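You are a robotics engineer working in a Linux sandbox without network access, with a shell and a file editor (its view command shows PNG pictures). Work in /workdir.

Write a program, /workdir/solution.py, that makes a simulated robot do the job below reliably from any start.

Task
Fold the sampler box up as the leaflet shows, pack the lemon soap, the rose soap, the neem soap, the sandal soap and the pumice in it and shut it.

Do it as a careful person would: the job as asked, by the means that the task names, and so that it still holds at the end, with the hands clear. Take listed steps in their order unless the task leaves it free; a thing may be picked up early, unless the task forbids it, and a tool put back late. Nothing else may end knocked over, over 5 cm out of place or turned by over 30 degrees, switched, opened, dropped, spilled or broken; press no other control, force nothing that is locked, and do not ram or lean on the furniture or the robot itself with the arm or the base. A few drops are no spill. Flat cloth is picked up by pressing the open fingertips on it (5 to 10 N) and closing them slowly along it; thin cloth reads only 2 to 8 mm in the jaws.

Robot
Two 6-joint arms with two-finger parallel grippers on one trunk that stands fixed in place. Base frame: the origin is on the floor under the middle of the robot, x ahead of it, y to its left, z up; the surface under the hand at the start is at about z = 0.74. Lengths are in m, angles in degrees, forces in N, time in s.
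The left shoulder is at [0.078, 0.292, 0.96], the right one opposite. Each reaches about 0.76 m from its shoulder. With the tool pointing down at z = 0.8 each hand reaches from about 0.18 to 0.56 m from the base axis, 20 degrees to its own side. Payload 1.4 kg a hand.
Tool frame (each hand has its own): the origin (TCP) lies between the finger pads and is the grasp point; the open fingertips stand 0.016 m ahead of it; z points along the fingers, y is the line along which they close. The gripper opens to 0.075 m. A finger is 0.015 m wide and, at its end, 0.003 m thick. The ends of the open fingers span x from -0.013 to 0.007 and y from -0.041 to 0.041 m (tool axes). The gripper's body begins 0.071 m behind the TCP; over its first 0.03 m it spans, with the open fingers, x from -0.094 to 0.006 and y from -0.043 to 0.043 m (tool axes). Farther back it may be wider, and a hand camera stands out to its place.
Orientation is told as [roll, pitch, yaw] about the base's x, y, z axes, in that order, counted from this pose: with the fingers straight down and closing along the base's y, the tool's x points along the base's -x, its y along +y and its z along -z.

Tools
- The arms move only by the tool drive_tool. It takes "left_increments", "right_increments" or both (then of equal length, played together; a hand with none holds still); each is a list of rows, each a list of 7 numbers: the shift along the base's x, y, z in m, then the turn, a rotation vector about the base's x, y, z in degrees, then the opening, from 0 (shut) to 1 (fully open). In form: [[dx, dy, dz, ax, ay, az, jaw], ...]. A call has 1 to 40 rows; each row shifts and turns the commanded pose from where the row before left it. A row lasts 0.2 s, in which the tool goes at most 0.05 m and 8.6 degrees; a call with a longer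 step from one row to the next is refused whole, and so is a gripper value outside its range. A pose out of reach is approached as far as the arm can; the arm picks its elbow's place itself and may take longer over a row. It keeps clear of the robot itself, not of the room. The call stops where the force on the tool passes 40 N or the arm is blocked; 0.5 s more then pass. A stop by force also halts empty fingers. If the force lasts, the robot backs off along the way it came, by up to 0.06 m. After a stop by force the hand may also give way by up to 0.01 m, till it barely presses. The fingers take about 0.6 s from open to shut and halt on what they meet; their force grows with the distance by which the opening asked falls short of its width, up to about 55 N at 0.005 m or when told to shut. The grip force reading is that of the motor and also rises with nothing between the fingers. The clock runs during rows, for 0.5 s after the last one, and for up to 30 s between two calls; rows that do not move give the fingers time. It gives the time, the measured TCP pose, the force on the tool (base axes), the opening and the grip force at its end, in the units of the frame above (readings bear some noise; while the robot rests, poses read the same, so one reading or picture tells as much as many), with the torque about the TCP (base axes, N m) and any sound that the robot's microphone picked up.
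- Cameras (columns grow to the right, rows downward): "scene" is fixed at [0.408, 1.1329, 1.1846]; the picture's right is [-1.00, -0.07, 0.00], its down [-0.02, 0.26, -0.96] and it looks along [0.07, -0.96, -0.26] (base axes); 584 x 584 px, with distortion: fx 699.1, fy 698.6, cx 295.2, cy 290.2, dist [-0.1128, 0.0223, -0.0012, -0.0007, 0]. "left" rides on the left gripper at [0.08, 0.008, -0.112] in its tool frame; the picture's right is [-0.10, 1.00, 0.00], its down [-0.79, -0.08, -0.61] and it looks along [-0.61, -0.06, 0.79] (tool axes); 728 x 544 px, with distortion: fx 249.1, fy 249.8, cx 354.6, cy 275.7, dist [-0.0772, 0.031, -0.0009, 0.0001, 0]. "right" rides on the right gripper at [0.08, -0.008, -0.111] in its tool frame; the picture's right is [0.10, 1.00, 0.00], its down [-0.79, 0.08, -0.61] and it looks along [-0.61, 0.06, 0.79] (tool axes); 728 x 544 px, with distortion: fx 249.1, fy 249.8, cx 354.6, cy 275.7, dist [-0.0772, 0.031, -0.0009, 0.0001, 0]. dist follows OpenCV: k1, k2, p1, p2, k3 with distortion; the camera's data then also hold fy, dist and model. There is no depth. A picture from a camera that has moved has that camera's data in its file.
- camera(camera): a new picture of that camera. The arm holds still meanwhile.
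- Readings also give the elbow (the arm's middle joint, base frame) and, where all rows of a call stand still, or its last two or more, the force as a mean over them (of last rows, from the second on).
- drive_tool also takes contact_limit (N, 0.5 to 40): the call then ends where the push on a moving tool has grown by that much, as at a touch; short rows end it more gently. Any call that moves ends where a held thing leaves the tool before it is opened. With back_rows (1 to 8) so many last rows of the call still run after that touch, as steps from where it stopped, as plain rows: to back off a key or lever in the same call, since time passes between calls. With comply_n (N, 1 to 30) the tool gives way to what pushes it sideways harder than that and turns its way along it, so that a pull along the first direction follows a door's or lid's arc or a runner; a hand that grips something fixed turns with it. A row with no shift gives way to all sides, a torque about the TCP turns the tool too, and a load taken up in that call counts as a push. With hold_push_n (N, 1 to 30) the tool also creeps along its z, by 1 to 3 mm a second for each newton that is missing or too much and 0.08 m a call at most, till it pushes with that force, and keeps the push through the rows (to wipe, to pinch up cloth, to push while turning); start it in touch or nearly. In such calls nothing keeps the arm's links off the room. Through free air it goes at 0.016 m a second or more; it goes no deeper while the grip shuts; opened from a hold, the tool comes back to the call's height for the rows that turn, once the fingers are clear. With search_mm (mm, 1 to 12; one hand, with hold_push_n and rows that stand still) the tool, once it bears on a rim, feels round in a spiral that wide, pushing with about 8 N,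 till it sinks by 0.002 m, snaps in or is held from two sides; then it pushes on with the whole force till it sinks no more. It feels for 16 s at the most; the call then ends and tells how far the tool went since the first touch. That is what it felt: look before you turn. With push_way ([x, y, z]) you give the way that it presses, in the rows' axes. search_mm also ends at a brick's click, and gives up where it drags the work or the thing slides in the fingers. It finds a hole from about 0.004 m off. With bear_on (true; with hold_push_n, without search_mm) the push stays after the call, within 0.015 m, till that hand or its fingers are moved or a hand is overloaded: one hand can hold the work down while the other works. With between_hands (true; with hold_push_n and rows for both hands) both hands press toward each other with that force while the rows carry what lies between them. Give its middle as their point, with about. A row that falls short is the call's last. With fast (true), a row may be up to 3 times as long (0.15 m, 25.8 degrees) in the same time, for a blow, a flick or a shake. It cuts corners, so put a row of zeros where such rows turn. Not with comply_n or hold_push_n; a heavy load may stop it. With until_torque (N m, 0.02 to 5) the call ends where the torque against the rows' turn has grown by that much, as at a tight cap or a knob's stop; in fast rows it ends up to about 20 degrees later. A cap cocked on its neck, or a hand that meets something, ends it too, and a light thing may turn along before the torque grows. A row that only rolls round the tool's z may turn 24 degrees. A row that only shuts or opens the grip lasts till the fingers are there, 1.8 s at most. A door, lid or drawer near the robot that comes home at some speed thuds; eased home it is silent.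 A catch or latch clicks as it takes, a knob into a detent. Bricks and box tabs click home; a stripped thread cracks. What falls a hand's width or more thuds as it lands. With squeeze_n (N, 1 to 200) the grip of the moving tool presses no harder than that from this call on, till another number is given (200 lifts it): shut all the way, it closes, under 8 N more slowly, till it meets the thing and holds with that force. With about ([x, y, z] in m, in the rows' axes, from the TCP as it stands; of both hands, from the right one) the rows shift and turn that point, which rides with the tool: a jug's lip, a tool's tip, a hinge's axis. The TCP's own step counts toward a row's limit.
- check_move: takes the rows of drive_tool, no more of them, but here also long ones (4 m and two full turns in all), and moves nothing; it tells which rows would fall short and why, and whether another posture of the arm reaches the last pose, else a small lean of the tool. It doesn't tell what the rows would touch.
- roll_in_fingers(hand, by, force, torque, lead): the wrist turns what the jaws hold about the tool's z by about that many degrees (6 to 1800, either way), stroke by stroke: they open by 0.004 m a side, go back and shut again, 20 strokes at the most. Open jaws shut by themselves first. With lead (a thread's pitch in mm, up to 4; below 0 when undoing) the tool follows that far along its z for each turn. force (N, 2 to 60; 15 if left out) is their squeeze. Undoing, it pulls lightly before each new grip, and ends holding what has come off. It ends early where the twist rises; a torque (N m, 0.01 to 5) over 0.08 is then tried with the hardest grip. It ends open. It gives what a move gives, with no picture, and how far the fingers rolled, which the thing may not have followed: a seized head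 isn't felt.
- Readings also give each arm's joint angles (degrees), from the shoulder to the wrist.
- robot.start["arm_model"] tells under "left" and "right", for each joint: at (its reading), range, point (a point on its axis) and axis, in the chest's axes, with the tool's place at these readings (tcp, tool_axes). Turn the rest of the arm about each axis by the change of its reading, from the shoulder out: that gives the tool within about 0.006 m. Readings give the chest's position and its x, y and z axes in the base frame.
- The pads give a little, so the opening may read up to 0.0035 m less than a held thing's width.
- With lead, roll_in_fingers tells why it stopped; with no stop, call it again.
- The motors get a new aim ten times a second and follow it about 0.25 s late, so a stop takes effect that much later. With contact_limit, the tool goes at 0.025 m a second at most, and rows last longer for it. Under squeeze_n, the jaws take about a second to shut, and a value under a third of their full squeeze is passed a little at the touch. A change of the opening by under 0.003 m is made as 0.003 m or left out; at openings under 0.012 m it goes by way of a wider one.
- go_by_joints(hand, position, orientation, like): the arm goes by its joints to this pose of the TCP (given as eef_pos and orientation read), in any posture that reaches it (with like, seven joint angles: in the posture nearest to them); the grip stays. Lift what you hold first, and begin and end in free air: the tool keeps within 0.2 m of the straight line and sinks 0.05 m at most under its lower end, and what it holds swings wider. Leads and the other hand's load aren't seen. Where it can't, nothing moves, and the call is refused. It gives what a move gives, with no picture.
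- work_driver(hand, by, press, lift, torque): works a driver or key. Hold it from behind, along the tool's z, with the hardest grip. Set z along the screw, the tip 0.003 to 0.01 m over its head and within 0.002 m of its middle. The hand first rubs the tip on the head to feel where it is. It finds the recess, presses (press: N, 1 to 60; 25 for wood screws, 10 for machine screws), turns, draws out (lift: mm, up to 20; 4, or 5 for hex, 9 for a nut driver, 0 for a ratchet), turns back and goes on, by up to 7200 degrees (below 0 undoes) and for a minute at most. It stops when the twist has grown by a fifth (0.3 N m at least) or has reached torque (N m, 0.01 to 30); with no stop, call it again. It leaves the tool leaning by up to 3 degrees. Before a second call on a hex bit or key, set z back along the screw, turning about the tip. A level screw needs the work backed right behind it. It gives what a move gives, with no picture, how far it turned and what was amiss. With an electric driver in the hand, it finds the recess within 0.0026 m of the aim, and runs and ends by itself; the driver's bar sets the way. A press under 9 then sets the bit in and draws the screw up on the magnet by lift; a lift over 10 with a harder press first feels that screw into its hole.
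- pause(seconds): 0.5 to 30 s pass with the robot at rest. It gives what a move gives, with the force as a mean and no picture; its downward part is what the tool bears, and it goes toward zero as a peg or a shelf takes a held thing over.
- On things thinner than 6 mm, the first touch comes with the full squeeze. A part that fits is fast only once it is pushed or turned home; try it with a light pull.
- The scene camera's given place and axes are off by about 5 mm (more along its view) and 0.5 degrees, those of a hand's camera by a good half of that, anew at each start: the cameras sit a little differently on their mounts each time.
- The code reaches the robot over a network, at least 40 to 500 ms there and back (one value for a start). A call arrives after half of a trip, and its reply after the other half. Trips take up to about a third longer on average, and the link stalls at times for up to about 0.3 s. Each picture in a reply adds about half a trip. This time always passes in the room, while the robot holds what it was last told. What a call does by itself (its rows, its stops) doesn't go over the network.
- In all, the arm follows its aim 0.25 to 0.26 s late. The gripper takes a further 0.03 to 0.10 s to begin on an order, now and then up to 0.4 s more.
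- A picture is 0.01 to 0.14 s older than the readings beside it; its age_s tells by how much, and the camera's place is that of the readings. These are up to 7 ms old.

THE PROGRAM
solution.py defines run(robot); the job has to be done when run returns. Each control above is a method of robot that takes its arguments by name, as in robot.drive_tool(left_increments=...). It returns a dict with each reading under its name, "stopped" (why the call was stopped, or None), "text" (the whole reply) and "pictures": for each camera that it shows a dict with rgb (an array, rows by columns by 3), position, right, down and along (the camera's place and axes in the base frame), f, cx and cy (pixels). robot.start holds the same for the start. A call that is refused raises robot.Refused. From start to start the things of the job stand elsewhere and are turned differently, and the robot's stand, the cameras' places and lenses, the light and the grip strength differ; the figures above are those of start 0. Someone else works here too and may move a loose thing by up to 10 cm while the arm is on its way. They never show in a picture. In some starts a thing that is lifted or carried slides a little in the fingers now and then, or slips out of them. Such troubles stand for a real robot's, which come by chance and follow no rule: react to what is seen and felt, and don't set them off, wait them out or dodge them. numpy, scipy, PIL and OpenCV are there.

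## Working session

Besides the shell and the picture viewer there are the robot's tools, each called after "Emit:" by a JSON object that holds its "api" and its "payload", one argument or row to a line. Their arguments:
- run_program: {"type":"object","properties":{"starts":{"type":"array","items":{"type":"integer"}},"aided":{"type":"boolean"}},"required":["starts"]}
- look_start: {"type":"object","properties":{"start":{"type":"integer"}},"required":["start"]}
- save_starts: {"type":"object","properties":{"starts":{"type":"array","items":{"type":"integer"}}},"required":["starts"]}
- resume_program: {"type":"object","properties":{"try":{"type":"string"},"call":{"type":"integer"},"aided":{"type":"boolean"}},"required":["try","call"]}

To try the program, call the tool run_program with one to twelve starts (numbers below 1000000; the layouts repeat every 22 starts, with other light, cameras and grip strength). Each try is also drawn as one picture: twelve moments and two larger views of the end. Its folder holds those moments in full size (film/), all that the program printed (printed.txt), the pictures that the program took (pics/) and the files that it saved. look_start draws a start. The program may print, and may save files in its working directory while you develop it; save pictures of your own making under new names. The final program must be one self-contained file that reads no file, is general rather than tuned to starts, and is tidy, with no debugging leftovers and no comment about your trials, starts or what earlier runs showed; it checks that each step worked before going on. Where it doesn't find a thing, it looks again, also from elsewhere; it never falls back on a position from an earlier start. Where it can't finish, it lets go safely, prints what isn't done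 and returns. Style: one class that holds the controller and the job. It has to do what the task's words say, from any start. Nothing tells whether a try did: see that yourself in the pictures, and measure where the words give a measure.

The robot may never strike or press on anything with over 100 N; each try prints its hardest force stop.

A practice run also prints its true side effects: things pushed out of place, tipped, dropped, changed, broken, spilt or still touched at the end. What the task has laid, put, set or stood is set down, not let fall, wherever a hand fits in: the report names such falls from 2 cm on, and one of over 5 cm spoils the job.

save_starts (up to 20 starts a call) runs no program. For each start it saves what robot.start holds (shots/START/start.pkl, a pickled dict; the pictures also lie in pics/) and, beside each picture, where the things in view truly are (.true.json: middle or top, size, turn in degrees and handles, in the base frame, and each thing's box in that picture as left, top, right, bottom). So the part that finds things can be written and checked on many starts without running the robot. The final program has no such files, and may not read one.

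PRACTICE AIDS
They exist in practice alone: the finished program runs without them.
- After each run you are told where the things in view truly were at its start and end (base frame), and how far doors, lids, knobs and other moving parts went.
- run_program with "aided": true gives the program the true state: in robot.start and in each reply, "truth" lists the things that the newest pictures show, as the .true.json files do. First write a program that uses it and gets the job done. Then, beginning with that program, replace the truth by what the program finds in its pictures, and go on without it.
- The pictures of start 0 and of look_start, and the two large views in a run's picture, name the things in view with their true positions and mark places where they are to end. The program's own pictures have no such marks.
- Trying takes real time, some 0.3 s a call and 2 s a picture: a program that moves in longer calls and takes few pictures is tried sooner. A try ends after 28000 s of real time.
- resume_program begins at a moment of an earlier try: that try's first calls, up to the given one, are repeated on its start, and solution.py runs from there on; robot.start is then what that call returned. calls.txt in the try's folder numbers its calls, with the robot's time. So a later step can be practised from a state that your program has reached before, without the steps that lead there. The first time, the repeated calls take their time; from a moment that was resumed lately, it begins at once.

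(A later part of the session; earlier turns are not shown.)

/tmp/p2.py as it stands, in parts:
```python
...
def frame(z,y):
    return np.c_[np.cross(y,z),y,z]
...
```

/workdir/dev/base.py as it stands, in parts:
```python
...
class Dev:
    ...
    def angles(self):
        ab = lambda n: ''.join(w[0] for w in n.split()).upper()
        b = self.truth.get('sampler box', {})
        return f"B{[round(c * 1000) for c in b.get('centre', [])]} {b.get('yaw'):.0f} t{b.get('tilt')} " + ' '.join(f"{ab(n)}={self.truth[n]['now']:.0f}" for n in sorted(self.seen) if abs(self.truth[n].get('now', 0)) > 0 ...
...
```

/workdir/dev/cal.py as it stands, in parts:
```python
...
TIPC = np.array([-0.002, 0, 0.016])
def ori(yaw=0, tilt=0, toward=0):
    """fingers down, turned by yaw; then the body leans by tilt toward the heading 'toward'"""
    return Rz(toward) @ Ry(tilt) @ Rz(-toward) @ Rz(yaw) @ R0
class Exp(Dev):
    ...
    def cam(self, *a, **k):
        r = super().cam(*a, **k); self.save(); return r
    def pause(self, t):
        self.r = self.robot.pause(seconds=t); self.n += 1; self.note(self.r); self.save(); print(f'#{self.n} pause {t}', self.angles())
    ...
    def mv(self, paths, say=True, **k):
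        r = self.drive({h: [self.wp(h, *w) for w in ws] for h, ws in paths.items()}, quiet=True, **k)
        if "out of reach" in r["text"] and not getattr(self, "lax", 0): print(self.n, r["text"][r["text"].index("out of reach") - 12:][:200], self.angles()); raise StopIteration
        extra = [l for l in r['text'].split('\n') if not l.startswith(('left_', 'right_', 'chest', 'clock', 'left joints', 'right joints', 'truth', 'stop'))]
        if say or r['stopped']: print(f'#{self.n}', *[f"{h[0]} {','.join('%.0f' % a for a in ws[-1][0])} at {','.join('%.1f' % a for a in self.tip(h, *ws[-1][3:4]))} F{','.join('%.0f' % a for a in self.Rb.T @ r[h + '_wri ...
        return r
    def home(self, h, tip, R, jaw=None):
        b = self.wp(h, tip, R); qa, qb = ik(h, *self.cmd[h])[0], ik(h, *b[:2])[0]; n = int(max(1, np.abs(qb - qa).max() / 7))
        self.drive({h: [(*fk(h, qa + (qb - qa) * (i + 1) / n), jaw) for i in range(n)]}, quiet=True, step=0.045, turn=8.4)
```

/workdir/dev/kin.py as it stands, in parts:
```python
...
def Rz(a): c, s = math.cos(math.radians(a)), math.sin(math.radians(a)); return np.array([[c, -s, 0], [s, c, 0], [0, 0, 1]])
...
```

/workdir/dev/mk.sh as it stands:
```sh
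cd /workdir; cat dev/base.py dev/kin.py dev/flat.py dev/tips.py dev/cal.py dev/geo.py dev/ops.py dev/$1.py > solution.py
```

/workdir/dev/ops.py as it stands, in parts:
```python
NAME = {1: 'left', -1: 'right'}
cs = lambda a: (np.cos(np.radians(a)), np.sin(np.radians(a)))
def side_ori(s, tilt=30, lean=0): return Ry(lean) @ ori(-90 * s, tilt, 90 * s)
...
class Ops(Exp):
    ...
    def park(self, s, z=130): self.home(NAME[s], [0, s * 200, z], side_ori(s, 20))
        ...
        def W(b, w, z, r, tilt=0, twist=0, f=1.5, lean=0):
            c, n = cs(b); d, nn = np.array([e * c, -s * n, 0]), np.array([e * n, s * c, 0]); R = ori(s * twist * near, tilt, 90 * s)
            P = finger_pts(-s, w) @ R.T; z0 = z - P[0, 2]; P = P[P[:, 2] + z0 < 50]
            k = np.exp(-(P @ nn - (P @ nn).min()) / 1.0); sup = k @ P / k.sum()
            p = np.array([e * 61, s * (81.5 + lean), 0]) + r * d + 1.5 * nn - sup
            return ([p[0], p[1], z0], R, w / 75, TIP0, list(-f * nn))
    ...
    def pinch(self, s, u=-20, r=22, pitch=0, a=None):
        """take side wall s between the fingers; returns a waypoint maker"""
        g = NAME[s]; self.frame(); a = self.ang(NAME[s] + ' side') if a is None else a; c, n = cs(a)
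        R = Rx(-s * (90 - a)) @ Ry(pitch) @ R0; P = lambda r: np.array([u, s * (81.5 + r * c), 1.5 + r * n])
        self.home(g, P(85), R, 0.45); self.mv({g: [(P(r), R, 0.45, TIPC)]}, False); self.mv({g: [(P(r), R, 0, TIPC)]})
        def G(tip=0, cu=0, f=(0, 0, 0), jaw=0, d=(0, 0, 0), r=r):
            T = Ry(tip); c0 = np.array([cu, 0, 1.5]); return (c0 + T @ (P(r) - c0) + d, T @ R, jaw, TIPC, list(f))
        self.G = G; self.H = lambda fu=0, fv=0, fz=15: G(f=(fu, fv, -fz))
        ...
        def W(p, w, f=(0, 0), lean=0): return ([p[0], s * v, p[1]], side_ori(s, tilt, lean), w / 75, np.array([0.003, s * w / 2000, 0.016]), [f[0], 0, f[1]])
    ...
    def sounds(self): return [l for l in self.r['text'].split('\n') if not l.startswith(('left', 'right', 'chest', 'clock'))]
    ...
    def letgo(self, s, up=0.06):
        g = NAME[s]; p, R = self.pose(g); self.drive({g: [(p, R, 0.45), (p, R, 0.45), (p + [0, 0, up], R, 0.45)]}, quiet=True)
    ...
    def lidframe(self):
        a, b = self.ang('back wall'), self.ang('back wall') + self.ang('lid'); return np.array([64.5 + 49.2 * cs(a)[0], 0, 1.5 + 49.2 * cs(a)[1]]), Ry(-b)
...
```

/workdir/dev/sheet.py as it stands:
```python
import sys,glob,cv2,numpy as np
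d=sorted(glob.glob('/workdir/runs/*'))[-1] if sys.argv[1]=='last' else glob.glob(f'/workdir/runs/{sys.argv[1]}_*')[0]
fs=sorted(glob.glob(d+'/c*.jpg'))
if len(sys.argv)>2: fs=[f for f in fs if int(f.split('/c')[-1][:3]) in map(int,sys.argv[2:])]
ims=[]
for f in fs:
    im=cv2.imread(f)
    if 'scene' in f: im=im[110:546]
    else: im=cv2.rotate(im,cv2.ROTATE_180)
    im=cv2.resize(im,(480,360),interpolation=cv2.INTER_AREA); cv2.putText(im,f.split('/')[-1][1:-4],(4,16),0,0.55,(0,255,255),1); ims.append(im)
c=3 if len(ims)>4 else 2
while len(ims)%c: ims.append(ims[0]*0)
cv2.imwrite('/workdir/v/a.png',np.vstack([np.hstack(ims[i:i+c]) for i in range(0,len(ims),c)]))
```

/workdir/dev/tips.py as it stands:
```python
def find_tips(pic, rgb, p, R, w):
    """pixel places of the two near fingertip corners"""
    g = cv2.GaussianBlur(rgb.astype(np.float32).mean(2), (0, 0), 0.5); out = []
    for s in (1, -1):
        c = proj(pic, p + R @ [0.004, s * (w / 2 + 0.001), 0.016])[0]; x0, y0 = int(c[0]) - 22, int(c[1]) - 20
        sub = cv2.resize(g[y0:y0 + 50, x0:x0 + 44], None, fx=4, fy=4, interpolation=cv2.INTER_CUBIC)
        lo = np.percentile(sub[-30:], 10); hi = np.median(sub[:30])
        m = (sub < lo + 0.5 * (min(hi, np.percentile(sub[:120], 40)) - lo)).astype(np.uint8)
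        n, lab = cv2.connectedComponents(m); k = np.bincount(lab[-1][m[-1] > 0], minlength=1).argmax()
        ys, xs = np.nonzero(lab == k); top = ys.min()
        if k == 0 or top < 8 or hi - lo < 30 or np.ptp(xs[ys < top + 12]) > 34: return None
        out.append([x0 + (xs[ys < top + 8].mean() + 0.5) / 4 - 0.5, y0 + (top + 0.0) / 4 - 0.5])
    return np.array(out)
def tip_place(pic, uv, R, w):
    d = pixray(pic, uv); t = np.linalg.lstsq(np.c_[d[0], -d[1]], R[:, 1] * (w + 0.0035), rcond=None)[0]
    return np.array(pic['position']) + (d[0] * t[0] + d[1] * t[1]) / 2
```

```bash
cd /workdir && cat runs/032_start20/log.txt; python3 - <<'E'
import pickle
st=pickle.load(open('/workdir/runs/033_start20/states.pkl','rb'))
for n in (103,108):
    T=pickle.loads(st[n])[2]
    for k in ('sampler box','front wall','wall top','inner wall','left side','left front ear'): print(n,{a:b for a,b in T[k].items() if a not in('box',)})
T=pickle.loads(st[min(st)])[2]
for k in T:
    if 'soap' not in k: print({a:b for a,b in T[k].items() if a not in('box',)})
E
ls runs/032_start20
```

```text
#98 r -54,-42,11 at -51.3,-39.0,12.0 F1,-0,4   B[408, -84, 741] -91 t0 BW=3 FW=88 IW=54 LBE=88 LFE=90 LS=91 RBE=90 RFE=90 RS=90 WT=97
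    w 0.0312 grip 0.0 []
#99 r -58,-42,11 at -55.4,-38.1,11.1 F1,1,0   B[408, -84, 741] -91 t0 BW=3 FW=89 IW=66 LBE=88 LFE=90 LS=91 RBE=90 RFE=90 RS=90 WT=94
    w 0.0231 grip 11.1 []
#100 r -58,-42,11 at -59.1,-39.5,10.7 F-2,0,4   B[408, -84, 741] -91 t0 BW=3 FW=90 IW=106 LBE=88 LFE=90 LS=91 RBE=90 RFE=90 RS=90 WT=69
    w 0.0123 grip 14.3 []
#101 r -58,-42,11 at -61.0,-40.0,10.8 F0,2,3   B[408, -84, 741] -91 t0 BW=3 FW=90 IW=110 LBE=88 LFE=90 LS=90 RBE=90 RFE=90 RS=90 WT=70
    w 0.0086 grip 52.3 []
#102 pause 1 B[408, -84, 741] -91 t0 BW=3 FW=90 IW=110 LBE=88 LFE=90 LS=90 RBE=90 RFE=90 RS=90 WT=70
    w 0.0086 grip 51.9 []
#103 r -61,-42,90 at -62.2,-40.7,89.3 F0,-1,0   B[408, -84, 741] -91 t0 BW=3 FW=90 IW=108 LBE=88 LFE=90 LS=91 RBE=90 RFE=90 RS=90 WT=70
    w 0.0306 grip 0.0 []
103 {'name': 'sampler box', 'centre': [0.408, -0.084, 0.741], 'size': [0.163, 0.129, 0.003], 'yaw': -91.0, 'tilt': 0, 'foot_top_z': [0.74, 0.743]}
103 {'name': 'sampler box front wall', 'centre': [0.343, -0.083, 0.766], 'moves': 'turns', 'axis': [0.02, 1.0, 0.0], 'pivot': [0.343, -0.083, 0.742], 'now': 89.8, 'shut_open': [90.0, 0.0]}
103 {'name': 'sampler box wall top', 'centre': [0.346, -0.083, 0.792], 'moves': 'turns', 'axis': [0.02, 1.0, 0.0], 'pivot': [0.343, -0.083, 0.791], 'now': 69.8, 'shut_open': [90.0, 0.0]}
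103 {'name': 'sampler box inner wall', 'centre': [0.35, -0.083, 0.769], 'handles': [[0.351, -0.083, 0.753]], 'moves': 'turns', 'axis': [0.02, 1.0, 0.0], 'pivot': [0.349, -0.083, 0.793], 'now': 108.5, 'shut_open': [90.0, 0.0]}
103 {'name': 'sampler box left side', 'centre': [0.409, -0.003, 0.766], 'moves': 'turns', 'axis': [1.0, -0.02, 0.0], 'pivot': [0.409, -0.003, 0.741], 'now': 90.6, 'shut_open': [90.0, 0.0]}
103 {'name': 'sampler box left front ear', 'centre': [0.347, -0.031, 0.766], 'handles': [[0.347, -0.054, 0.756]], 'moves': 'turns', 'axis': [0.0, -0.01, 1.0], 'pivot': [0.348, -0.002, 0.767], 'now': 89.6, 'shut_open': [90.0, 0.0]}
108 {'name': 'sampler box', 'centre': [0.405, -0.085, 0.742], 'size': [0.163, 0.129, 0.003], 'yaw': -91.0, 'tilt': 0, 'foot_top_z': [0.74, 0.743]}
108 {'name': 'sampler box front wall', 'centre': [0.34, -0.084, 0.766], 'moves': 'turns', 'axis': [0.02, 1.0, 0.0], 'pivot': [0.34, -0.084, 0.741], 'now': 89.7, 'shut_open': [90.0, 0.0]}
108 {'name': 'sampler box wall top', 'centre': [0.343, -0.084, 0.792], 'moves': 'turns', 'axis': [0.02, 1.0, 0.0], 'pivot': [0.34, -0.084, 0.791], 'now': 69.9, 'shut_open': [90.0, 0.0]}
108 {'name': 'sampler box inner wall', 'centre': [0.347, -0.084, 0.769], 'handles': [[0.348, -0.084, 0.753]], 'moves': 'turns', 'axis': [0.02, 1.0, 0.0], 'pivot': [0.346, -0.084, 0.793], 'now': 108.2, 'shut_open': [90.0, 0.0]}
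108 {'name': 'sampler box left side', 'centre': [0.406, -0.004, 0.766], 'moves': 'turns', 'axis': [1.0, -0.02, 0.0], 'pivot': [0.406, -0.003, 0.742], 'now': 90.5, 'shut_open': [90.0, 0.0]}
108 {'name': 'sampler box left front ear', 'centre': [0.344, -0.032, 0.766], 'handles': [[0.344, -0.055, 0.756]], 'moves': 'turns', 'axis': [0.0, -0.01, 1.0], 'pivot': [0.345, -0.003, 0.767], 'now': 89.6, 'shut_open': [90.0, 0.0]}
{'name': 'sampler box', 'centre': [0.349, -0.086, 0.741], 'size': [0.163, 0.129, 0.003], 'yaw': -91.0, 'tilt': 0, 'foot_top_z': [0.74, 0.743]}
{'name': 'sampler box inside', 'top': [0.35, -0.086, 0.743], 'size': [0.136, 0.092], 'yaw': -91.0}
{'name': 'pumice', 'centre': [0.36, 0.101, 0.749], 'size': [0.052, 0.034, 0.018], 'yaw': -167.0, 'tilt': 0, 'foot_top_z': [0.74, 0.758]}
{'name': 'sampler box right side', 'centre': [0.347, -0.192, 0.741], 'moves': 'turns', 'axis': [-1.0, 0.02, 0.0], 'pivot': [0.347, -0.167, 0.741], 'now': -0.0, 'shut_open': [90.0, 0.0]}
{'name': 'sampler box left front ear', 'centre': [0.26, 0.022, 0.741], 'handles': [[0.237, 0.012, 0.741]], 'moves': 'turns', 'axis': [0.02, 1.0, 0.0], 'pivot': [0.289, 0.022, 0.741], 'now': -0.0, 'shut_open': [90.0, 0.0]}
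{'name': 'sampler box left side', 'centre': [0.35, 0.021, 0.741], 'moves': 'turns', 'axis': [1.0, -0.02, 0.0], 'pivot': [0.35, -0.004, 0.741], 'now': -0.0, 'shut_open': [90.0, 0.0]}
{'name': 'sampler box right front ear', 'centre': [0.257, -0.19, 0.741], 'handles': [[0.234, -0.185, 0.741]], 'moves': 'turns', 'axis': [0.02, 1.0, 0.0], 'pivot': [0.286, -0.191, 0.741], 'now': -0.0, 'shut_open': [90.0, 0.0]}
{'name': 'sampler box right back ear', 'centre': [0.436, -0.193, 0.741], 'handles': [[0.457, -0.189, 0.741]], 'moves': 'turns', 'axis': [-0.02, -1.0, 0.0], 'pivot': [0.408, -0.193, 0.741], 'now': 0.0, 'shut_open': [90.0, 0.0]}
{'name': 'sampler box front wall', 'centre': [0.259, -0.084, 0.741], 'moves': 'turns', 'axis': [0.02, 1.0, 0.0], 'pivot': [0.284, -0.085, 0.741], 'now': -0.0, 'shut_open': [90.0, 0.0]}
{'name': 'sampler box back wall', 'centre': [0.438, -0.087, 0.741], 'moves': 'turns', 'axis': [-0.02, -1.0, 0.0], 'pivot': [0.413, -0.087, 0.741], 'now': -0.0, 'shut_open': [90.0, 0.0]}
{'name': 'sampler box wall top', 'centre': [0.232, -0.084, 0.741], 'moves': 'turns', 'axis': [0.02, 1.0, 0.0], 'pivot': [0.235, -0.084, 0.741], 'now': -0.0, 'shut_open': [90.0, 0.0]}
{'name': 'sampler box inner wall', 'centre': [0.204, -0.083, 0.741], 'handles': [[0.188, -0.083, 0.741]], 'moves': 'turns', 'axis': [0.02, 1.0, 0.0], 'pivot': [0.228, -0.084, 0.741], 'now': 0.0, 'shut_open': [90.0, 0.0]}
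{'name': 'sampler box right lid wing', 'centre': [0.523, -0.183, 0.741], 'handles': [[0.535, -0.199, 0.741]], 'moves': 'turns', 'axis': [-1.0, 0.02, 0.0], 'pivot': [0.521, -0.165, 0.741], 'now': 0.0, 'shut_open': [90.0, 0.0]}
{'name': 'bristle head', 'centre': [0.465, -0.475, 0.758], 'size': [0.054, 0.054, 0.036], 'yaw': -90.0, 'tilt': 0, 'foot_top_z': [0.74, 0.776]}
{'name': 'drain grid', 'centre': [0.535, -0.395, 0.748], 'size': [0.055, 0.055, 0.016], 'yaw': -90.0, 'tilt': 0, 'foot_top_z': [0.74, 0.756]}
c104_right.jpg
calls.txt
film
film.png
log.pkl
log.txt
pics
printed.txt
solution.py
states.pkl
```

```bash
cd /workdir && cat > dev/e21.py <<'E'
def run(robot):
    D = Ops(robot, (32, 103)); h = 'right'; s = -1
    D.letgo(1); D.park(1)
    D.frame(); R = side_ori(s, 10); off = np.array([0.003, 0, 0.016]); W = lambda u, z, f=0: ([u, s * 40, z], R, 0, off, [0, 0, -f])
    for u, f in ((-56, 10), (-56, 25), (-58, 35)):
        D.mv({h: [W(u, 75), W(u, 58)]}, False); D.mv({h: [W(u, 52, f)]}, step=0.003); print(D.sounds()); D.mv({h: [W(u, 70)]}); print(D.sounds())
    D.home(h, [30, -100, 90], ori(-120, 20, -60), 1); D.cam(h)
    D.home(h, [40, -40, 70], ori(-110, 15, -30), 1); D.cam(h)
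E
sh dev/mk.sh e21
```

```text
(no output)
```

Emit:
{"api": "resume_program", "payload": {
  "try": "032_start20",
  "call": 103,
  "aided": true
}}

```text
start 20: the program ran to its end; ended at 285 s after 16 calls; force stops 0; side effects: none; picture: runs/034_start20/film.png
truly, at the start (base frame, m): sampler box middle [0.349, -0.086, 0.741], turned -91.0 degrees; lemon soap middle [0.315, 0.197, 0.749], turned 10.0 degrees; sampler box inside top [0.35, -0.086, 0.743], turned -91.0 degrees; rose soap middle [0.394, -0.285, 0.749], turned 177.0 degrees; neem soap middle [0.589, 0.128, 0.749], turned 51.0 degrees; sandal soap middle [0.283, -0.295, 0.749], turned -59.0 degrees; pumice middle [0.36, 0.101, 0.749], turned -167.0 degrees; sampler box right side middle [0.347, -0.192, 0.741], turned to -0.0 degrees (shut 90.0, open 0.0); sampler box left front ear middle [0.26, 0.022, 0.741], turned to -0.0 degrees (shut 90.0, open 0.0); sampler box left side middle [0.35, 0.021, 0.741], turned to -0.0 degrees (shut 90.0, open 0.0); sampler box right front ear middle [0.257, -0.19, 0.741], turned to -0.0 degrees (shut 90.0, open 0.0); sampler box right back ear middle [0.436, -0.193, 0.741], turned to 0.0 degrees (shut 90.0, open 0.0); sampler box front wall middle [0.259, -0.084, 0.741], turned to -0.0 degrees (shut 90.0, open 0.0); sampler box back wall middle [0.438, -0.087, 0.741], turned to -0.0 degrees (shut 90.0, open 0.0); sampler box wall top middle [0.232, -0.084, 0.741], turned to -0.0 degrees (shut 90.0, open 0.0); sampler box inner wall middle [0.204, -0.083, 0.741], turned to 0.0 degrees (shut 90.0, open 0.0)
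truly, at the end (base frame, m): sampler box middle [0.4, -0.085, 0.742], turned -91.0 degrees; lemon soap middle [0.315, 0.197, 0.749], turned 10.0 degrees; sampler box inside top [0.402, -0.085, 0.743], turned -91.0 degrees; rose soap middle [0.394, -0.285, 0.749], turned 177.0 degrees; neem soap middle [0.589, 0.128, 0.749], turned 51.0 degrees; sandal soap middle [0.283, -0.295, 0.749], turned -59.0 degrees; pumice middle [0.36, 0.101, 0.749], turned -167.0 degrees; sampler box right back ear middle [0.46, -0.14, 0.766], turned to 90.3 degrees (shut 90.0, open 0.0); sampler box right side middle [0.398, -0.166, 0.766], turned to 90.5 degrees (shut 90.0, open 0.0); sampler box right front ear middle [0.338, -0.136, 0.766], turned to 90.2 degrees (shut 90.0, open 0.0); sampler box back wall middle [0.489, -0.087, 0.742], turned to 0.8 degrees (shut 90.0, open 0.0); sampler box inner wall middle [0.329, -0.084, 0.794], turned to 62.1 degrees (shut 90.0, open 0.0); sampler box left back ear middle [0.463, -0.033, 0.766], turned to 88.1 degrees (shut 90.0, open 0.0); sampler box right lid wing middle [0.574, -0.184, 0.744], turned to 0.0 degrees (shut 90.0, open 0.0); sampler box front wall middle [0.32, -0.083, 0.761], turned to 51.7 degrees (shut 90.0, open 0.0); sampler box left side middle [0.402, -0.004, 0.766], turned to 90.5 degrees (shut 90.0, open 0.0)
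truly, parts that move: sampler box right side turns from 90 (shut) to 0 (open) degrees: -0 at the start, -0 to 90.5 on the way, 90.5 at the end; sampler box left front ear turns from 90 (shut) to 0 (open) degrees: -0 at the start, -0 to 93.9 on the way, 93.9 at the end; sampler box left side turns from 90 (shut) to 0 (open) degrees: -0 at the start, -0 to 90.6 on the way, 90.5 at the end; sampler box right front ear turns from 90 (shut) to 0 (open) degrees: -0 at the start, -0 to 90.2 on the way, 90.2 at the end; sampler box right back ear turns from 90 (shut) to 0 (open) degrees: 0 at the start, 0 to 90.3 on the way, 90.3 at the end; sampler box front wall turns from 90 (shut) to 0 (open) degrees: -0 at the start, -0 to 89.8 on the way, 51.7 at the end; sampler box back wall turns from 90 (shut) to 0 (open) degrees: -0 at the start, -0 to 2.9 on the way, 0.8 at the end; sampler box wall top turns from 90 (shut) to 0 (open) degrees: -0 at the start, -0 to 70.4 on the way, 48.9 at the end
```

```bash
cd /workdir && cat $(ls -d runs/* | tail -1)/log.txt; python3 dev/sheet.py last
```

```text
#107 r -56,-40,52 at -57.9,-39.4,51.1 F1,1,12   B[407, -84, 741] -91 t0 BW=3 FW=90 IW=108 LBE=88 LFE=90 LS=91 RBE=90 RS=90 WT=70
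[]
#108 r -56,-40,70 at -57.1,-40.6,67.0 F-0,0,-1   B[405, -85, 742] -91 t0 BW=2 FW=90 IW=108 LBE=88 LFE=90 LS=90 RBE=90 RS=90 WT=70
[]
#110 r -56,-40,52 at -57.4,-39.2,43.0 F1,0,3   B[401, -85, 742] -91 t0 BW=1 FW=85 IW=75 LBE=88 LFE=89 LS=90 RBE=90 RS=90 WT=65
[]
#111 r -56,-40,70 at -56.5,-38.8,67.7 F1,0,-1   B[400, -85, 742] -91 t0 BW=1 FW=52 IW=62 LBE=88 LFE=89 LS=90 RBE=90 RS=90 WT=55
[]
#113 r -58,-40,52 at -64.8,-41.5,46.0 F-1,-2,28   B[400, -85, 741] -91 t0 BW=1 FW=52 IW=76 LBE=88 LFE=93 LS=90 RBE=90 RS=90 WT=46
[]
#114 r -58,-40,70 at -59.8,-39.3,68.5 F0,-1,0   B[400, -85, 742] -91 t0 BW=1 FW=52 IW=62 LBE=88 LFE=94 LS=90 RBE=90 RS=90 WT=49
[]
   REACH right [30, -100, 90] [  4.  38.  91.  64.  73. 122.]
   REACH right [40, -40, 70] [ 15.  48.  75.  71.  80. 123.]
```

```bash
cd /workdir && python3 - <<'E'
import cv2,numpy as np
a=cv2.imread('runs/032_start20/c104_right.jpg'); b=cv2.imread('runs/034_start20/c116_right.jpg'); c=cv2.imread('runs/034_start20/c118_right.jpg')
cv2.imwrite('v/a.png',np.vstack([np.hstack([cv2.rotate(i,1) for i in (a,c)])]))
E
```

```text
[ WARN:0@0.021] global loadsave.cpp:275 findDecoder imread_('runs/034_start20/c116_right.jpg'): can't open/read file: check file path/integrity
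[ WARN:0@0.029] global loadsave.cpp:275 findDecoder imread_('runs/034_start20/c118_right.jpg'): can't open/read file: check file path/integrity
Traceback (most recent call last):
  File "<stdin>", line 3, in <module>
ValueError: all the input arrays must have same number of dimensions, but the array at index 0 has 3 dimension(s) and the array at index 1 has 1 dimension(s)
```

View /workdir/v/a.png

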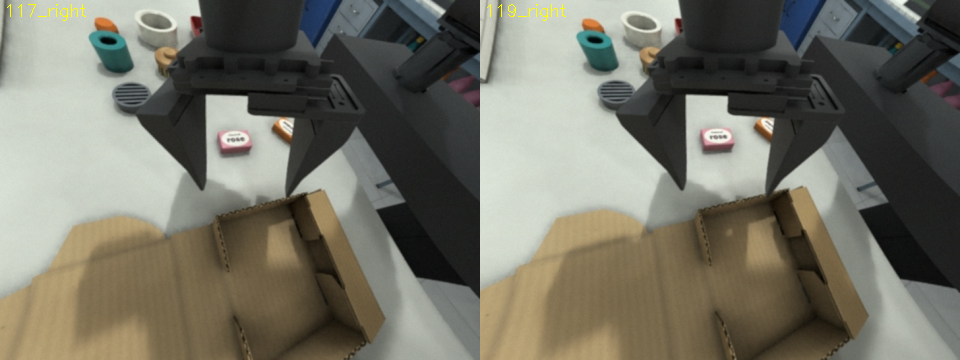

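```bash
cd /workdir && python3 - <<'E'
import cv2,numpy as np
a=cv2.rotate(cv2.imread('runs/032_start20/c104_right.jpg'),1)
cv2.imwrite('v/a.png',cv2.resize(a[200:544,150:600],None,fx=2.4,fy=2.4,interpolation=cv2.INTER_CUBIC))
E
```

```text
(no output)
```

View /workdir/v/a.png

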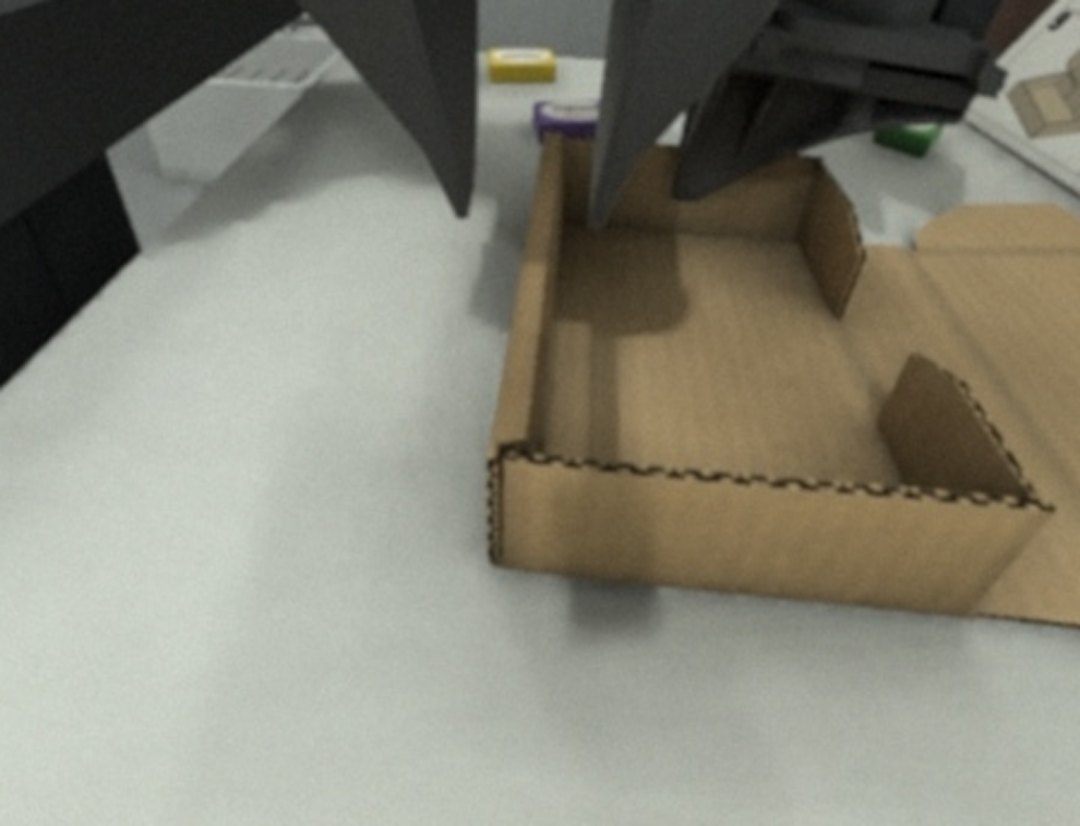

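```bash
cd /workdir && cat > dev/e22.py <<'E'
def run(robot):
    D = Ops(robot, (32, 101)); h = 'right'; s = -1; v = 42; off = np.array([0.003, 0, 0.016]); R = side_ori(s, 23)
    def say(): print('    w', D.r[h + '_gripper_width'], 'grip', D.r[h + '_grip_force'], D.sounds(), [D.truth[k]['now'] for k in ('front wall', 'wall top', 'inner wall')])
    W = lambda z, f=0, j=0: ([-60, s * v, z], R, j, off, [0, 0, -f])
    D.mv({h: [W(10, 15)]}, step=0.002); say()
    D.mv({h: [W(10, 15)]}, squeeze_n=20); say()
    D.mv({h: [W(9, 15)]}, squeeze_n=12); say()
    D.mv({h: [W(8, 12)]}, squeeze_n=8); say()
    D.mv({h: [W(7, 8)]}, squeeze_n=5); say()
    D.mv({h: [W(7, 0, 0.4), W(90, 0, 0.4)]}); say()
    D.letgo(1); D.park(1)
    D.home(h, [-20, -40, 45], ori(0, 0, 0) @ Rz(0), 1) if 0 else None
    D.home('right', [-30, -30, 75], side_ori(s, 10, 15), 1); D.cam(h)
E
sh dev/mk.sh e22
```

```text
(no output)
```

Emit:
{"api": "resume_program", "payload": {
  "try": "032_start20",
  "call": 101,
  "aided": true
}}

```text
start 20: the program ran to its end; ended at 268 s after 10 calls; force stops 0; side effects: none; picture: runs/035_start20/film.png
truly, at the start (base frame, m): sampler box middle [0.349, -0.086, 0.741], turned -91.0 degrees; lemon soap middle [0.315, 0.197, 0.749], turned 10.0 degrees; sampler box inside top [0.35, -0.086, 0.743], turned -91.0 degrees; rose soap middle [0.394, -0.285, 0.749], turned 177.0 degrees; neem soap middle [0.589, 0.128, 0.749], turned 51.0 degrees; sandal soap middle [0.283, -0.295, 0.749], turned -59.0 degrees; pumice middle [0.36, 0.101, 0.749], turned -167.0 degrees; sampler box right side middle [0.347, -0.192, 0.741], turned to -0.0 degrees (shut 90.0, open 0.0); sampler box left front ear middle [0.26, 0.022, 0.741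], turned to -0.0 degrees (shut 90.0, open 0.0); sampler box left side middle [0.35, 0.021, 0.741], turned to -0.0 degrees (shut 90.0, open 0.0); sampler box right front ear middle [0.257, -0.19, 0.741], turned to -0.0 degrees (shut 90.0, open 0.0); sampler box right back ear middle [0.436, -0.193, 0.741], turned to 0.0 degrees (shut 90.0, open 0.0); sampler box front wall middle [0.259, -0.084, 0.741], turned to -0.0 degrees (shut 90.0, open 0.0); sampler box back wall middle [0.438, -0.087, 0.741], turned to -0.0 degrees (shut 90.0, open 0.0); sampler box wall top middle [0.232, -0.084, 0.741], turned to -0.0 degrees (shut 90.0, open 0.0); sampler box inner wall middle [0.204, -0.083, 0.741], turned to 0.0 degrees (shut 90.0, open 0.0)
truly, at the end (base frame, m): sampler box middle [0.405, -0.085, 0.742], turned -91.0 degrees; lemon soap middle [0.315, 0.197, 0.749], turned 10.0 degrees; sampler box inside top [0.406, -0.085, 0.743], turned -91.0 degrees; rose soap middle [0.394, -0.285, 0.749], turned 177.0 degrees; neem soap middle [0.589, 0.128, 0.749], turned 51.0 degrees; sandal soap middle [0.283, -0.295, 0.749], turned -59.0 degrees; pumice middle [0.36, 0.101, 0.749], turned -167.0 degrees; sampler box wall top middle [0.343, -0.084, 0.791], turned to 80.5 degrees (shut 90.0, open 0.0); sampler box inner wall middle [0.347, -0.084, 0.767], turned to 98.6 degrees (shut 90.0, open 0.0); sampler box front wall middle [0.34, -0.084, 0.766], turned to 89.5 degrees (shut 90.0, open 0.0); sampler box right side middle [0.404, -0.166, 0.766], turned to 90.4 degrees (shut 90.0, open 0.0); sampler box right back ear middle [0.465, -0.14, 0.766], turned to 90.3 degrees (shut 90.0, open 0.0); sampler box left front ear middle [0.344, -0.032, 0.766], turned to 89.6 degrees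 (shut 90.0, open 0.0); sampler box left side middle [0.406, -0.004, 0.766], turned to 90.5 degrees (shut 90.0, open 0.0); sampler box left back ear middle [0.468, -0.032, 0.766], turned to 88.2 degrees (shut 90.0, open 0.0); sampler box back wall middle [0.494, -0.086, 0.742], turned to 2.0 degrees (shut 90.0, open 0.0)
truly, parts that move: sampler box right side turns from 90 (shut) to 0 (open) degrees: -0 at the start, -0 to 90.4 on the way, 90.4 at the end; sampler box left front ear turns from 90 (shut) to 0 (open) degrees: -0 at the start, -0 to 90 on the way, 89.6 at the end; sampler box left side turns from 90 (shut) to 0 (open) degrees: -0 at the start, -0 to 90.6 on the way, 90.5 at the end; sampler box right front ear turns from 90 (shut) to 0 (open) degrees: -0 at the start, -0 to -0 on the way, -0 at the end; sampler box right back ear turns from 90 (shut) to 0 (open) degrees: 0 at the start, 0 to 90.3 on the way, 90.3 at the end; sampler box front wall turns from 90 (shut) to 0 (open) degrees: -0 at the start, -0 to 90.5 on the way, 89.5 at the end; sampler box back wall turns from 90 (shut) to 0 (open) degrees: -0 at the start, -0 to 3 on the way, 2 at the end; sampler box wall top turns from 90 (shut) to 0 (open) degrees: -0 at the start, -0 to 97.3 on the way, 80.5 at the end
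```

```bash
cd /workdir && cat $(ls -d runs/* | tail -1)/log.txt; python3 dev/sheet.py last
```

```text
#102 r -60,-42,10 at -62.1,-39.9,9.8 F-1,-0,17   B[408, -84, 741] -91 t0 BW=3 FW=90 IW=110 LBE=88 LFE=90 LS=90 RBE=90 RS=90 WT=70
    w 0.0084 grip 52.0 [] [90.0, 70.5, 109.7]
#103 r -60,-42,10 at -61.9,-40.5,9.4 F-2,-1,17   B[408, -84, 741] -91 t0 BW=3 FW=90 IW=109 LBE=88 LFE=90 LS=90 RBE=90 RS=90 WT=71
    w 0.0088 grip 23.3 [] [90.0, 70.8, 109.3]
#104 r -60,-42,9 at -62.2,-40.2,8.3 F-1,-0,18  heard: click, click B[408, -84, 741] -91 t0 BW=3 FW=90 IW=100 LBE=88 LFE=90 LS=90 RBE=90 RS=90 WT=81
    w 0.0092 grip 12.3 ['heard: click, click'] [89.7, 80.7, 99.8]
#105 r -60,-42,8 at -62.5,-39.1,7.7 F1,-0,13   B[408, -84, 741] -91 t0 BW=3 FW=90 IW=100 LBE=88 LFE=90 LS=90 RBE=90 RS=90 WT=81
    w 0.0092 grip 9.9 [] [89.7, 80.7, 99.7]
#106 r -60,-42,7 at -61.7,-39.6,6.1 F-1,0,10   B[408, -84, 741] -91 t0 BW=3 FW=90 IW=100 LBE=88 LFE=90 LS=90 RBE=90 RS=90 WT=81
    w 0.0095 grip 5.9 [] [89.6, 80.7, 99.7]
#107 r -60,-42,90 at -61.8,-40.9,87.4 F0,-0,-1   B[408, -84, 741] -91 t0 BW=3 FW=90 IW=99 LBE=88 LFE=90 LS=90 RBE=90 RS=90 WT=80
    w 0.0304 grip 0.0 [] [89.5, 80.5, 98.6]
```

```bash
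cd /workdir
cat >> dev/ops.py <<'E'
    def backfold(self, s, top=68, p0=-45, x0=0.35):
        g = NAME[s]; self.pinch(s, u=25, r=20, pitch=p0, a=90); d = (x0 - self.pb[0]) * 1000 / self.Rb[0, 0]; G = self.G
        self.mv({g: [G(d=(d, 0, 0))]}, step=0.012)
        self.mv({g: [G(a, 64.5, (0, 0, -3), d=(d, 0, 0)) for a in np.linspace(0, top, 9)[1:]]}, turn=4); self.pause(5)
        self.mv({g: [G(a, 64.5, (0, 0, -1), d=(d, 0, 0)) for a in np.linspace(top, 0, 9)[1:]]}, turn=6); self.letgo(s); self.frame()
    def wingpose(self, s, gam, al=65, s0=70, r=8, w=0, back=0):
        o, L = self.lidframe(); c, n = cs(gam); d, nn = np.array([0, s * c, n]), np.array([0, -s * n, c])
        z = -(cs(al)[0] * np.array([1, 0, 0]) + cs(al)[1] * d); y = -s * nn; R = np.c_[np.cross(y, z), y, z]
        if R[0, 0] > 0: R = R @ Rz(180)
        return (o + L @ (np.array([s0, s * 77, 0]) + r * d - back * z), L @ R, w / 75, TIPC)
    def wing1(self, s, g0=20, top=120):
        h = NAME[s]; self.frame(); W = lambda *a, **k: self.wingpose(s, *a, **k)
        a = W(g0, w=45, back=70); self.home(h, a[0] + [0, 0, 30], a[1], a[2]); self.mv({h: [a, W(g0, w=45)]}); self.cam('scene')
        ws = [W(g) for g in np.linspace(g0, top, 9)]; back = [W(g) for g in (top - 20, top - 45)]; out = [W(top - 45, w=30), W(top - 45, w=30, back=70)]
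        self.mv({h: [W(g0, w=25), ws[0]]}); self.mv({h: ws[1:]}, turn=5); self.pause(4); self.cam('scene')
        self.mv({h: back}); self.mv({h: out})
E
cat > dev/e23.py <<'E'
def run(robot):
    D = Ops(robot, (35, 107)); D.letgo(1); D.park(1); D.backfold(-1); D.cam('scene')
    D.park(-1); D.cam('right'); print(D.angles()); D.truth.setdefault('lid', {'now': 0})
    D.wing1(-1); D.cam('right')
E
sh dev/mk.sh e23
```

```text
(no output)
```

Emit:
{"api": "resume_program", "payload": {
  "try": "035_start20",
  "call": 107,
  "aided": true
}}

```text
start 20: the program crashed; ended at 282 s after 7 calls; force stops 0; side effects: sampler right side is still touched; picture: runs/036_start20/film.png
truly, at the start (base frame, m): sampler box middle [0.349, -0.086, 0.741], turned -91.0 degrees; lemon soap middle [0.315, 0.197, 0.749], turned 10.0 degrees; sampler box inside top [0.35, -0.086, 0.743], turned -91.0 degrees; rose soap middle [0.394, -0.285, 0.749], turned 177.0 degrees; neem soap middle [0.589, 0.128, 0.749], turned 51.0 degrees; sandal soap middle [0.283, -0.295, 0.749], turned -59.0 degrees; pumice middle [0.36, 0.101, 0.749], turned -167.0 degrees; sampler box right side middle [0.347, -0.192, 0.741], turned to -0.0 degrees (shut 90.0, open 0.0); sampler box left front ear middle [0.26, 0.022, 0.741], turned to -0.0 degrees (shut 90.0, open 0.0); sampler box left side middle [0.35, 0.021, 0.741], turned to -0.0 degrees (shut 90.0, open 0.0); sampler box right front ear middle [0.257, -0.19, 0.741], turned to -0.0 degrees (shut 90.0, open 0.0); sampler box right back ear middle [0.436, -0.193, 0.741], turned to 0.0 degrees (shut 90.0, open 0.0); sampler box front wall middle [0.259, -0.084, 0.741], turned to -0.0 degrees (shut 90.0, open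 0.0); sampler box back wall middle [0.438, -0.087, 0.741], turned to -0.0 degrees (shut 90.0, open 0.0); sampler box wall top middle [0.232, -0.084, 0.741], turned to -0.0 degrees (shut 90.0, open 0.0); sampler box inner wall middle [0.204, -0.083, 0.741], turned to 0.0 degrees (shut 90.0, open 0.0)
truly, at the end (base frame, m): sampler box middle [0.401, -0.084, 0.759], turned -90.0 degrees; lemon soap middle [0.315, 0.197, 0.749], turned 10.0 degrees; sampler box inside top [0.403, -0.084, 0.76], turned -90.0 degrees; rose soap middle [0.394, -0.285, 0.749], turned 177.0 degrees; neem soap middle [0.589, 0.128, 0.749], turned 51.0 degrees; sandal soap middle [0.283, -0.295, 0.749], turned -59.0 degrees; pumice middle [0.36, 0.101, 0.749], turned -167.0 degrees; sampler box right side middle [0.406, -0.166, 0.783], turned to 90.3 degrees (shut 90.0, open 0.0); sampler box right back ear middle [0.466, -0.138, 0.77], turned to 90.2 degrees (shut 90.0, open 0.0); sampler box right front ear middle [0.346, -0.136, 0.795], turned to 89.6 degrees (shut 90.0, open 0.0); sampler box inner wall middle [0.35, -0.084, 0.796], turned to 98.6 degrees (shut 90.0, open 0.0); sampler box wall top middle [0.351, -0.084, 0.82], turned to 80.5 degrees (shut 90.0, open 0.0); sampler box front wall middle [0.343, -0.084, 0.796], turned to 89.5 degrees (shut 90.0, open 0.0); sampler box back wall middle [0.489, -0.085, 0.744], turned to 6.9 degrees (shut 90.0, open 0.0); sampler box left back ear middle [0.467, -0.031, 0.77], turned to 87.9 degrees (shut 90.0, open 0.0); sampler box left front ear middle [0.346, -0.032, 0.795], turned to 89.6 degrees (shut 90.0, open 0.0)
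truly, parts that move: sampler box right side turns from 90 (shut) to 0 (open) degrees: -0 at the start, -0 to 90.4 on the way, 90.3 at the end; sampler box left front ear turns from 90 (shut) to 0 (open) degrees: -0 at the start, -0 to 90 on the way, 89.6 at the end; sampler box left side turns from 90 (shut) to 0 (open) degrees: -0 at the start, -0 to 90.6 on the way, 90.5 at the end; sampler box right front ear turns from 90 (shut) to 0 (open) degrees: -0 at the start, -0 to 89.6 on the way, 89.6 at the end; sampler box right back ear turns from 90 (shut) to 0 (open) degrees: 0 at the start, 0 to 90.3 on the way, 90.2 at the end; sampler box front wall turns from 90 (shut) to 0 (open) degrees: -0 at the start, -0 to 90.5 on the way, 89.5 at the end; sampler box back wall turns from 90 (shut) to 0 (open) degrees: -0 at the start, -0 to 6.9 on the way, 6.9 at the end; sampler box wall top turns from 90 (shut) to 0 (open) degrees: -0 at the start, -0 to 97.3 on the way, 80.5 at the end
Traceback (most recent call last):
  File "solution.py", line 415, in run
    D = Ops(robot, (35, 107)); D.letgo(1); D.park(1); D.backfold(-1); D.cam('scene')
                                                      ~~~~~~~~~~^^^^
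  File "solution.py", line 401, in backfold
    self.mv({g: [G(a, 64.5, (0, 0, -3), d=(d, 0, 0)) for a in np.linspace(0, top, 9)[1:]]}, turn=4); self.pause(5)
    ~~~~~~~^^^^^^^^^^^^^^^^^^^^^^^^^^^^^^^^^^^^^^^^^^^^^^^^^^^^^^^^^^^^^^^^^^^^^^^^^^^^^^^^^^^^^^^^
  File "solution.py", line 243, in mv
    if "out of reach" in r["text"] and not getattr(self, "lax", 0): print(self.n, r["text"][r["text"].index("out of reach") - 12:][:200], self.angles()); raise StopIteration
                                                                                                                                                          ^^^^^^^^^^^^^^^^^^^
StopIteration
```

```bash
cd /workdir && cat $(ls -d runs/* | tail -1)/log.txt; python3 dev/sheet.py last
```

```text
#112 r 25,-82,22 at 25.1,-80.3,21.4 F1,-0,1   B[404, -83, 742] -90 t0 BW=2 FW=90 IW=99 LBE=88 LFE=90 LS=90 RBE=90 RS=90 WT=80
#113 r -30,-82,22 at -27.0,-81.2,21.5 F2,0,0   B[352, -84, 742] -91 t0 FW=90 IW=99 LBE=88 LFE=90 LS=90 RBE=90 RS=90 WT=80
   REACH right [ 13.2383 -81.5     45.6159] [16. 75. 34. 95. 85. 13.]
114 
right hand out of reach, approached as far as the arm can: row 24 (row 24: joint 4 at its end (1 is at the shoulder); short by 0.004 m and 3.0 degrees)
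right joints allow a turn about the tool's z of B[401, -84, 759] -90 t12 BW=7 FW=90 IW=99 LBE=88 LFE=90 LS=90 RBE=90 RS=90 WT=80Traceback (most recent call last):
  File "/workdir/dev/sheet.py", line 13, in <module>
    cv2.imwrite('/workdir/v/a.png',np.vstack([np.hstack(ims[i:i+c]) for i in range(0,len(ims),c)]))
                                   ~~~~~~~~~^^^^^^^^^^^^^^^^^^^^^^^^^^^^^^^^^^^^^^^^^^^^^^^^^^^^^^
    return _nx.concatenate(arrs, 0, dtype=dtype, casting=casting)
           ~~~~~~~~~~~~~~~^^^^^^^^^^^^^^^^^^^^^^^^^^^^^^^^^^^^^^^
ValueError: need at least one array to concatenate
```

```bash
cd /workdir && sed -i 's/self.mv({g: \[(P(r), R, 0, TIPC)\]})$/self.mv({g: [(P(r), R, 0, TIPC)]}, squeeze_n=200)/' dev/ops.py && grep -c "squeeze_n=200" dev/ops.py && sed -i 's/D.backfold(-1)/D.backfold(-1, 62)/' dev/e23.py && sh dev/mk.sh e23
```

```text
2
```

Emit:
{"api": "resume_program", "payload": {
  "try": "035_start20",
  "call": 107,
  "aided": true
}}

```text
start 20: the program crashed; ended at 296 s after 15 calls; force stops 0; side effects: none; picture: runs/037_start20/film.png
truly, at the start (base frame, m): sampler box middle [0.349, -0.086, 0.741], turned -91.0 degrees; lemon soap middle [0.315, 0.197, 0.749], turned 10.0 degrees; sampler box inside top [0.35, -0.086, 0.743], turned -91.0 degrees; rose soap middle [0.394, -0.285, 0.749], turned 177.0 degrees; neem soap middle [0.589, 0.128, 0.749], turned 51.0 degrees; sandal soap middle [0.283, -0.295, 0.749], turned -59.0 degrees; pumice middle [0.36, 0.101, 0.749], turned -167.0 degrees; sampler box right side middle [0.347, -0.192, 0.741], turned to -0.0 degrees (shut 90.0, open 0.0); sampler box left front ear middle [0.26, 0.022, 0.741], turned to -0.0 degrees (shut 90.0, open 0.0);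 sampler box left side middle [0.35, 0.021, 0.741], turned to -0.0 degrees (shut 90.0, open 0.0); sampler box right front ear middle [0.257, -0.19, 0.741], turned to -0.0 degrees (shut 90.0, open 0.0); sampler box right back ear middle [0.436, -0.193, 0.741], turned to 0.0 degrees (shut 90.0, open 0.0); sampler box front wall middle [0.259, -0.084, 0.741], turned to -0.0 degrees (shut 90.0, open 0.0); sampler box back wall middle [0.438, -0.087, 0.741], turned to -0.0 degrees (shut 90.0, open 0.0); sampler box wall top middle [0.232, -0.084, 0.741], turned to -0.0 degrees (shut 90.0, open 0.0); sampler box inner wall middle [0.204, -0.083, 0.741], turned to 0.0 degrees (shut 90.0, open 0.0)
truly, at the end (base frame, m): sampler box middle [0.351, -0.083, 0.741], turned -91.0 degrees; lemon soap middle [0.315, 0.197, 0.749], turned 10.0 degrees; sampler box inside top [0.352, -0.083, 0.743], turned -91.0 degrees; rose soap middle [0.394, -0.285, 0.749], turned 177.0 degrees; neem soap middle [0.589, 0.128, 0.749], turned 51.0 degrees; sandal soap middle [0.283, -0.295, 0.749], turned -59.0 degrees; pumice middle [0.36, 0.101, 0.749], turned -167.0 degrees; sampler box right lid wing middle [0.513, -0.181, 0.792], turned to 0.6 degrees (shut 90.0, open 0.0); sampler box right back ear middle [0.411, -0.138, 0.766], turned to 89.6 degrees (shut 90.0, open 0.0); sampler box right side middle [0.349, -0.164, 0.766], turned to 90.9 degrees (shut 90.0, open 0.0); sampler box left lid wing middle [0.516, 0.009, 0.792], turned to 0.0 degrees (shut 90.0, open 0.0); sampler box left side middle [0.352, -0.002, 0.766], turned to 90.5 degrees (shut 90.0, open 0.0); sampler box left back ear middle [0.414, -0.03, 0.766], turned to 87.5 degrees (shut 90.0, open 0.0); sampler box lid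 middle [0.512, -0.086, 0.79], turned to 0.0 degrees (shut 90.0, open 0.0); sampler box back wall middle [0.437, -0.084, 0.753], turned to 26.7 degrees (shut 90.0, open 0.0); drain grid middle [0.535, -0.395, 0.748], turned -90.0 degrees
truly, parts that move: sampler box right side turns from 90 (shut) to 0 (open) degrees: -0 at the start, -0 to 91 on the way, 90.9 at the end; sampler box left front ear turns from 90 (shut) to 0 (open) degrees: -0 at the start, -0 to 89.6 on the way, 89.6 at the end; sampler box left side turns from 90 (shut) to 0 (open) degrees: -0 at the start, -0 to 90.5 on the way, 90.5 at the end; sampler box right front ear turns from 90 (shut) to 0 (open) degrees: -0 at the start, -0 to -0 on the way, -0 at the end; sampler box right back ear turns from 90 (shut) to 0 (open) degrees: 0 at the start, 0 to 90.3 on the way, 89.6 at the end; sampler box front wall turns from 90 (shut) to 0 (open) degrees: -0 at the start, -0 to 89.5 on the way, 89.5 at the end; sampler box back wall turns from 90 (shut) to 0 (open) degrees: -0 at the start, -0.5 to 60.9 on the way, 26.7 at the end; sampler box wall top turns from 90 (shut) to 0 (open) degrees: -0 at the start, -0 to 80.5 on the way, 80.5 at the end
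Traceback (most recent call last):
  File "solution.py", line 417, in run
    D.wing1(-1); D.cam('right')
    ~~~~~~~^^^^
  File "solution.py", line 410, in wing1
    a = W(g0, w=45, back=70); self.home(h, a[0] + [0, 0, 30], a[1], a[2]); self.mv({h: [a, W(g0, w=45)]}); self.cam('scene')
                                                                           ~~~~~~~^^^^^^^^^^^^^^^^^^^^^^^
  File "solution.py", line 243, in mv
    if "out of reach" in r["text"] and not getattr(self, "lax", 0): print(self.n, r["text"][r["text"].index("out of reach") - 12:][:200], self.angles()); raise StopIteration
                                                                                                                                                          ^^^^^^^^^^^^^^^^^^^
StopIteration
```

```bash
cd /workdir && cat $(ls -d runs/* | tail -1)/log.txt; python3 dev/sheet.py last
```

```text
#112 r 25,-82,22 at 25.3,-80.3,22.0 F-1,-0,1   B[404, -83, 742] -91 t0 BW=2 FW=90 IW=99 LBE=88 LFE=90 LS=90 RBE=90 RS=90 WT=80
#113 r -30,-82,22 at -25.7,-80.6,23.0 F2,-0,2   B[354, -83, 743] -91 t1 FW=90 IW=99 LBE=88 LFE=90 LS=90 RBE=90 RS=90 WT=80
#114 r 9,-82,46 at 10.2,-81.4,46.4 F-2,-0,4   B[386, -83, 799] -91 t61 BW=61 FW=90 IW=99 LBE=88 LS=90 RBE=90 RS=91 WT=80
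#115 pause 5 B[386, -83, 799] -91 t61 BW=61 FW=90 IW=99 LBE=88 LS=90 RBE=90 RS=91 WT=80
#116 r -30,-82,22 at -29.2,-80.5,21.9 F0,-1,2   B[351, -83, 743] -91 t1 BW=27 FW=90 IW=99 LBE=88 LFE=90 RBE=90 RLW=1 RS=91 WT=80
B[351, -83, 741] -91 t0 IW=99 LBE=88 LFE=90 LS=90 RBE=90 RLW=1 RS=91 WT=80
   REACH right [ 186.4399 -144.1331  120.1802] [ -6.  85.  14. 120.  36. -61.]
   REACH right [ 186.4399 -144.1331   90.1802] [ -6.  87.  14. 117.  36. -61.]
   REACH right [169.7605 -84.5175  57.5032] [ -0.  90.  14. 107.  33. -51.]
122 
right hand out of reach, approached as far as the arm can: row 1 (row 1: joint 4 at its end (1 is at the shoulder); short by 0.018 m and 6.0 degrees)
right joints allow a turn about the tool's z of:  B[351, -83, 741] -91 t0 BW=27 LBE=88 LS=90 RBE=90 RLW=1 RS=91
```

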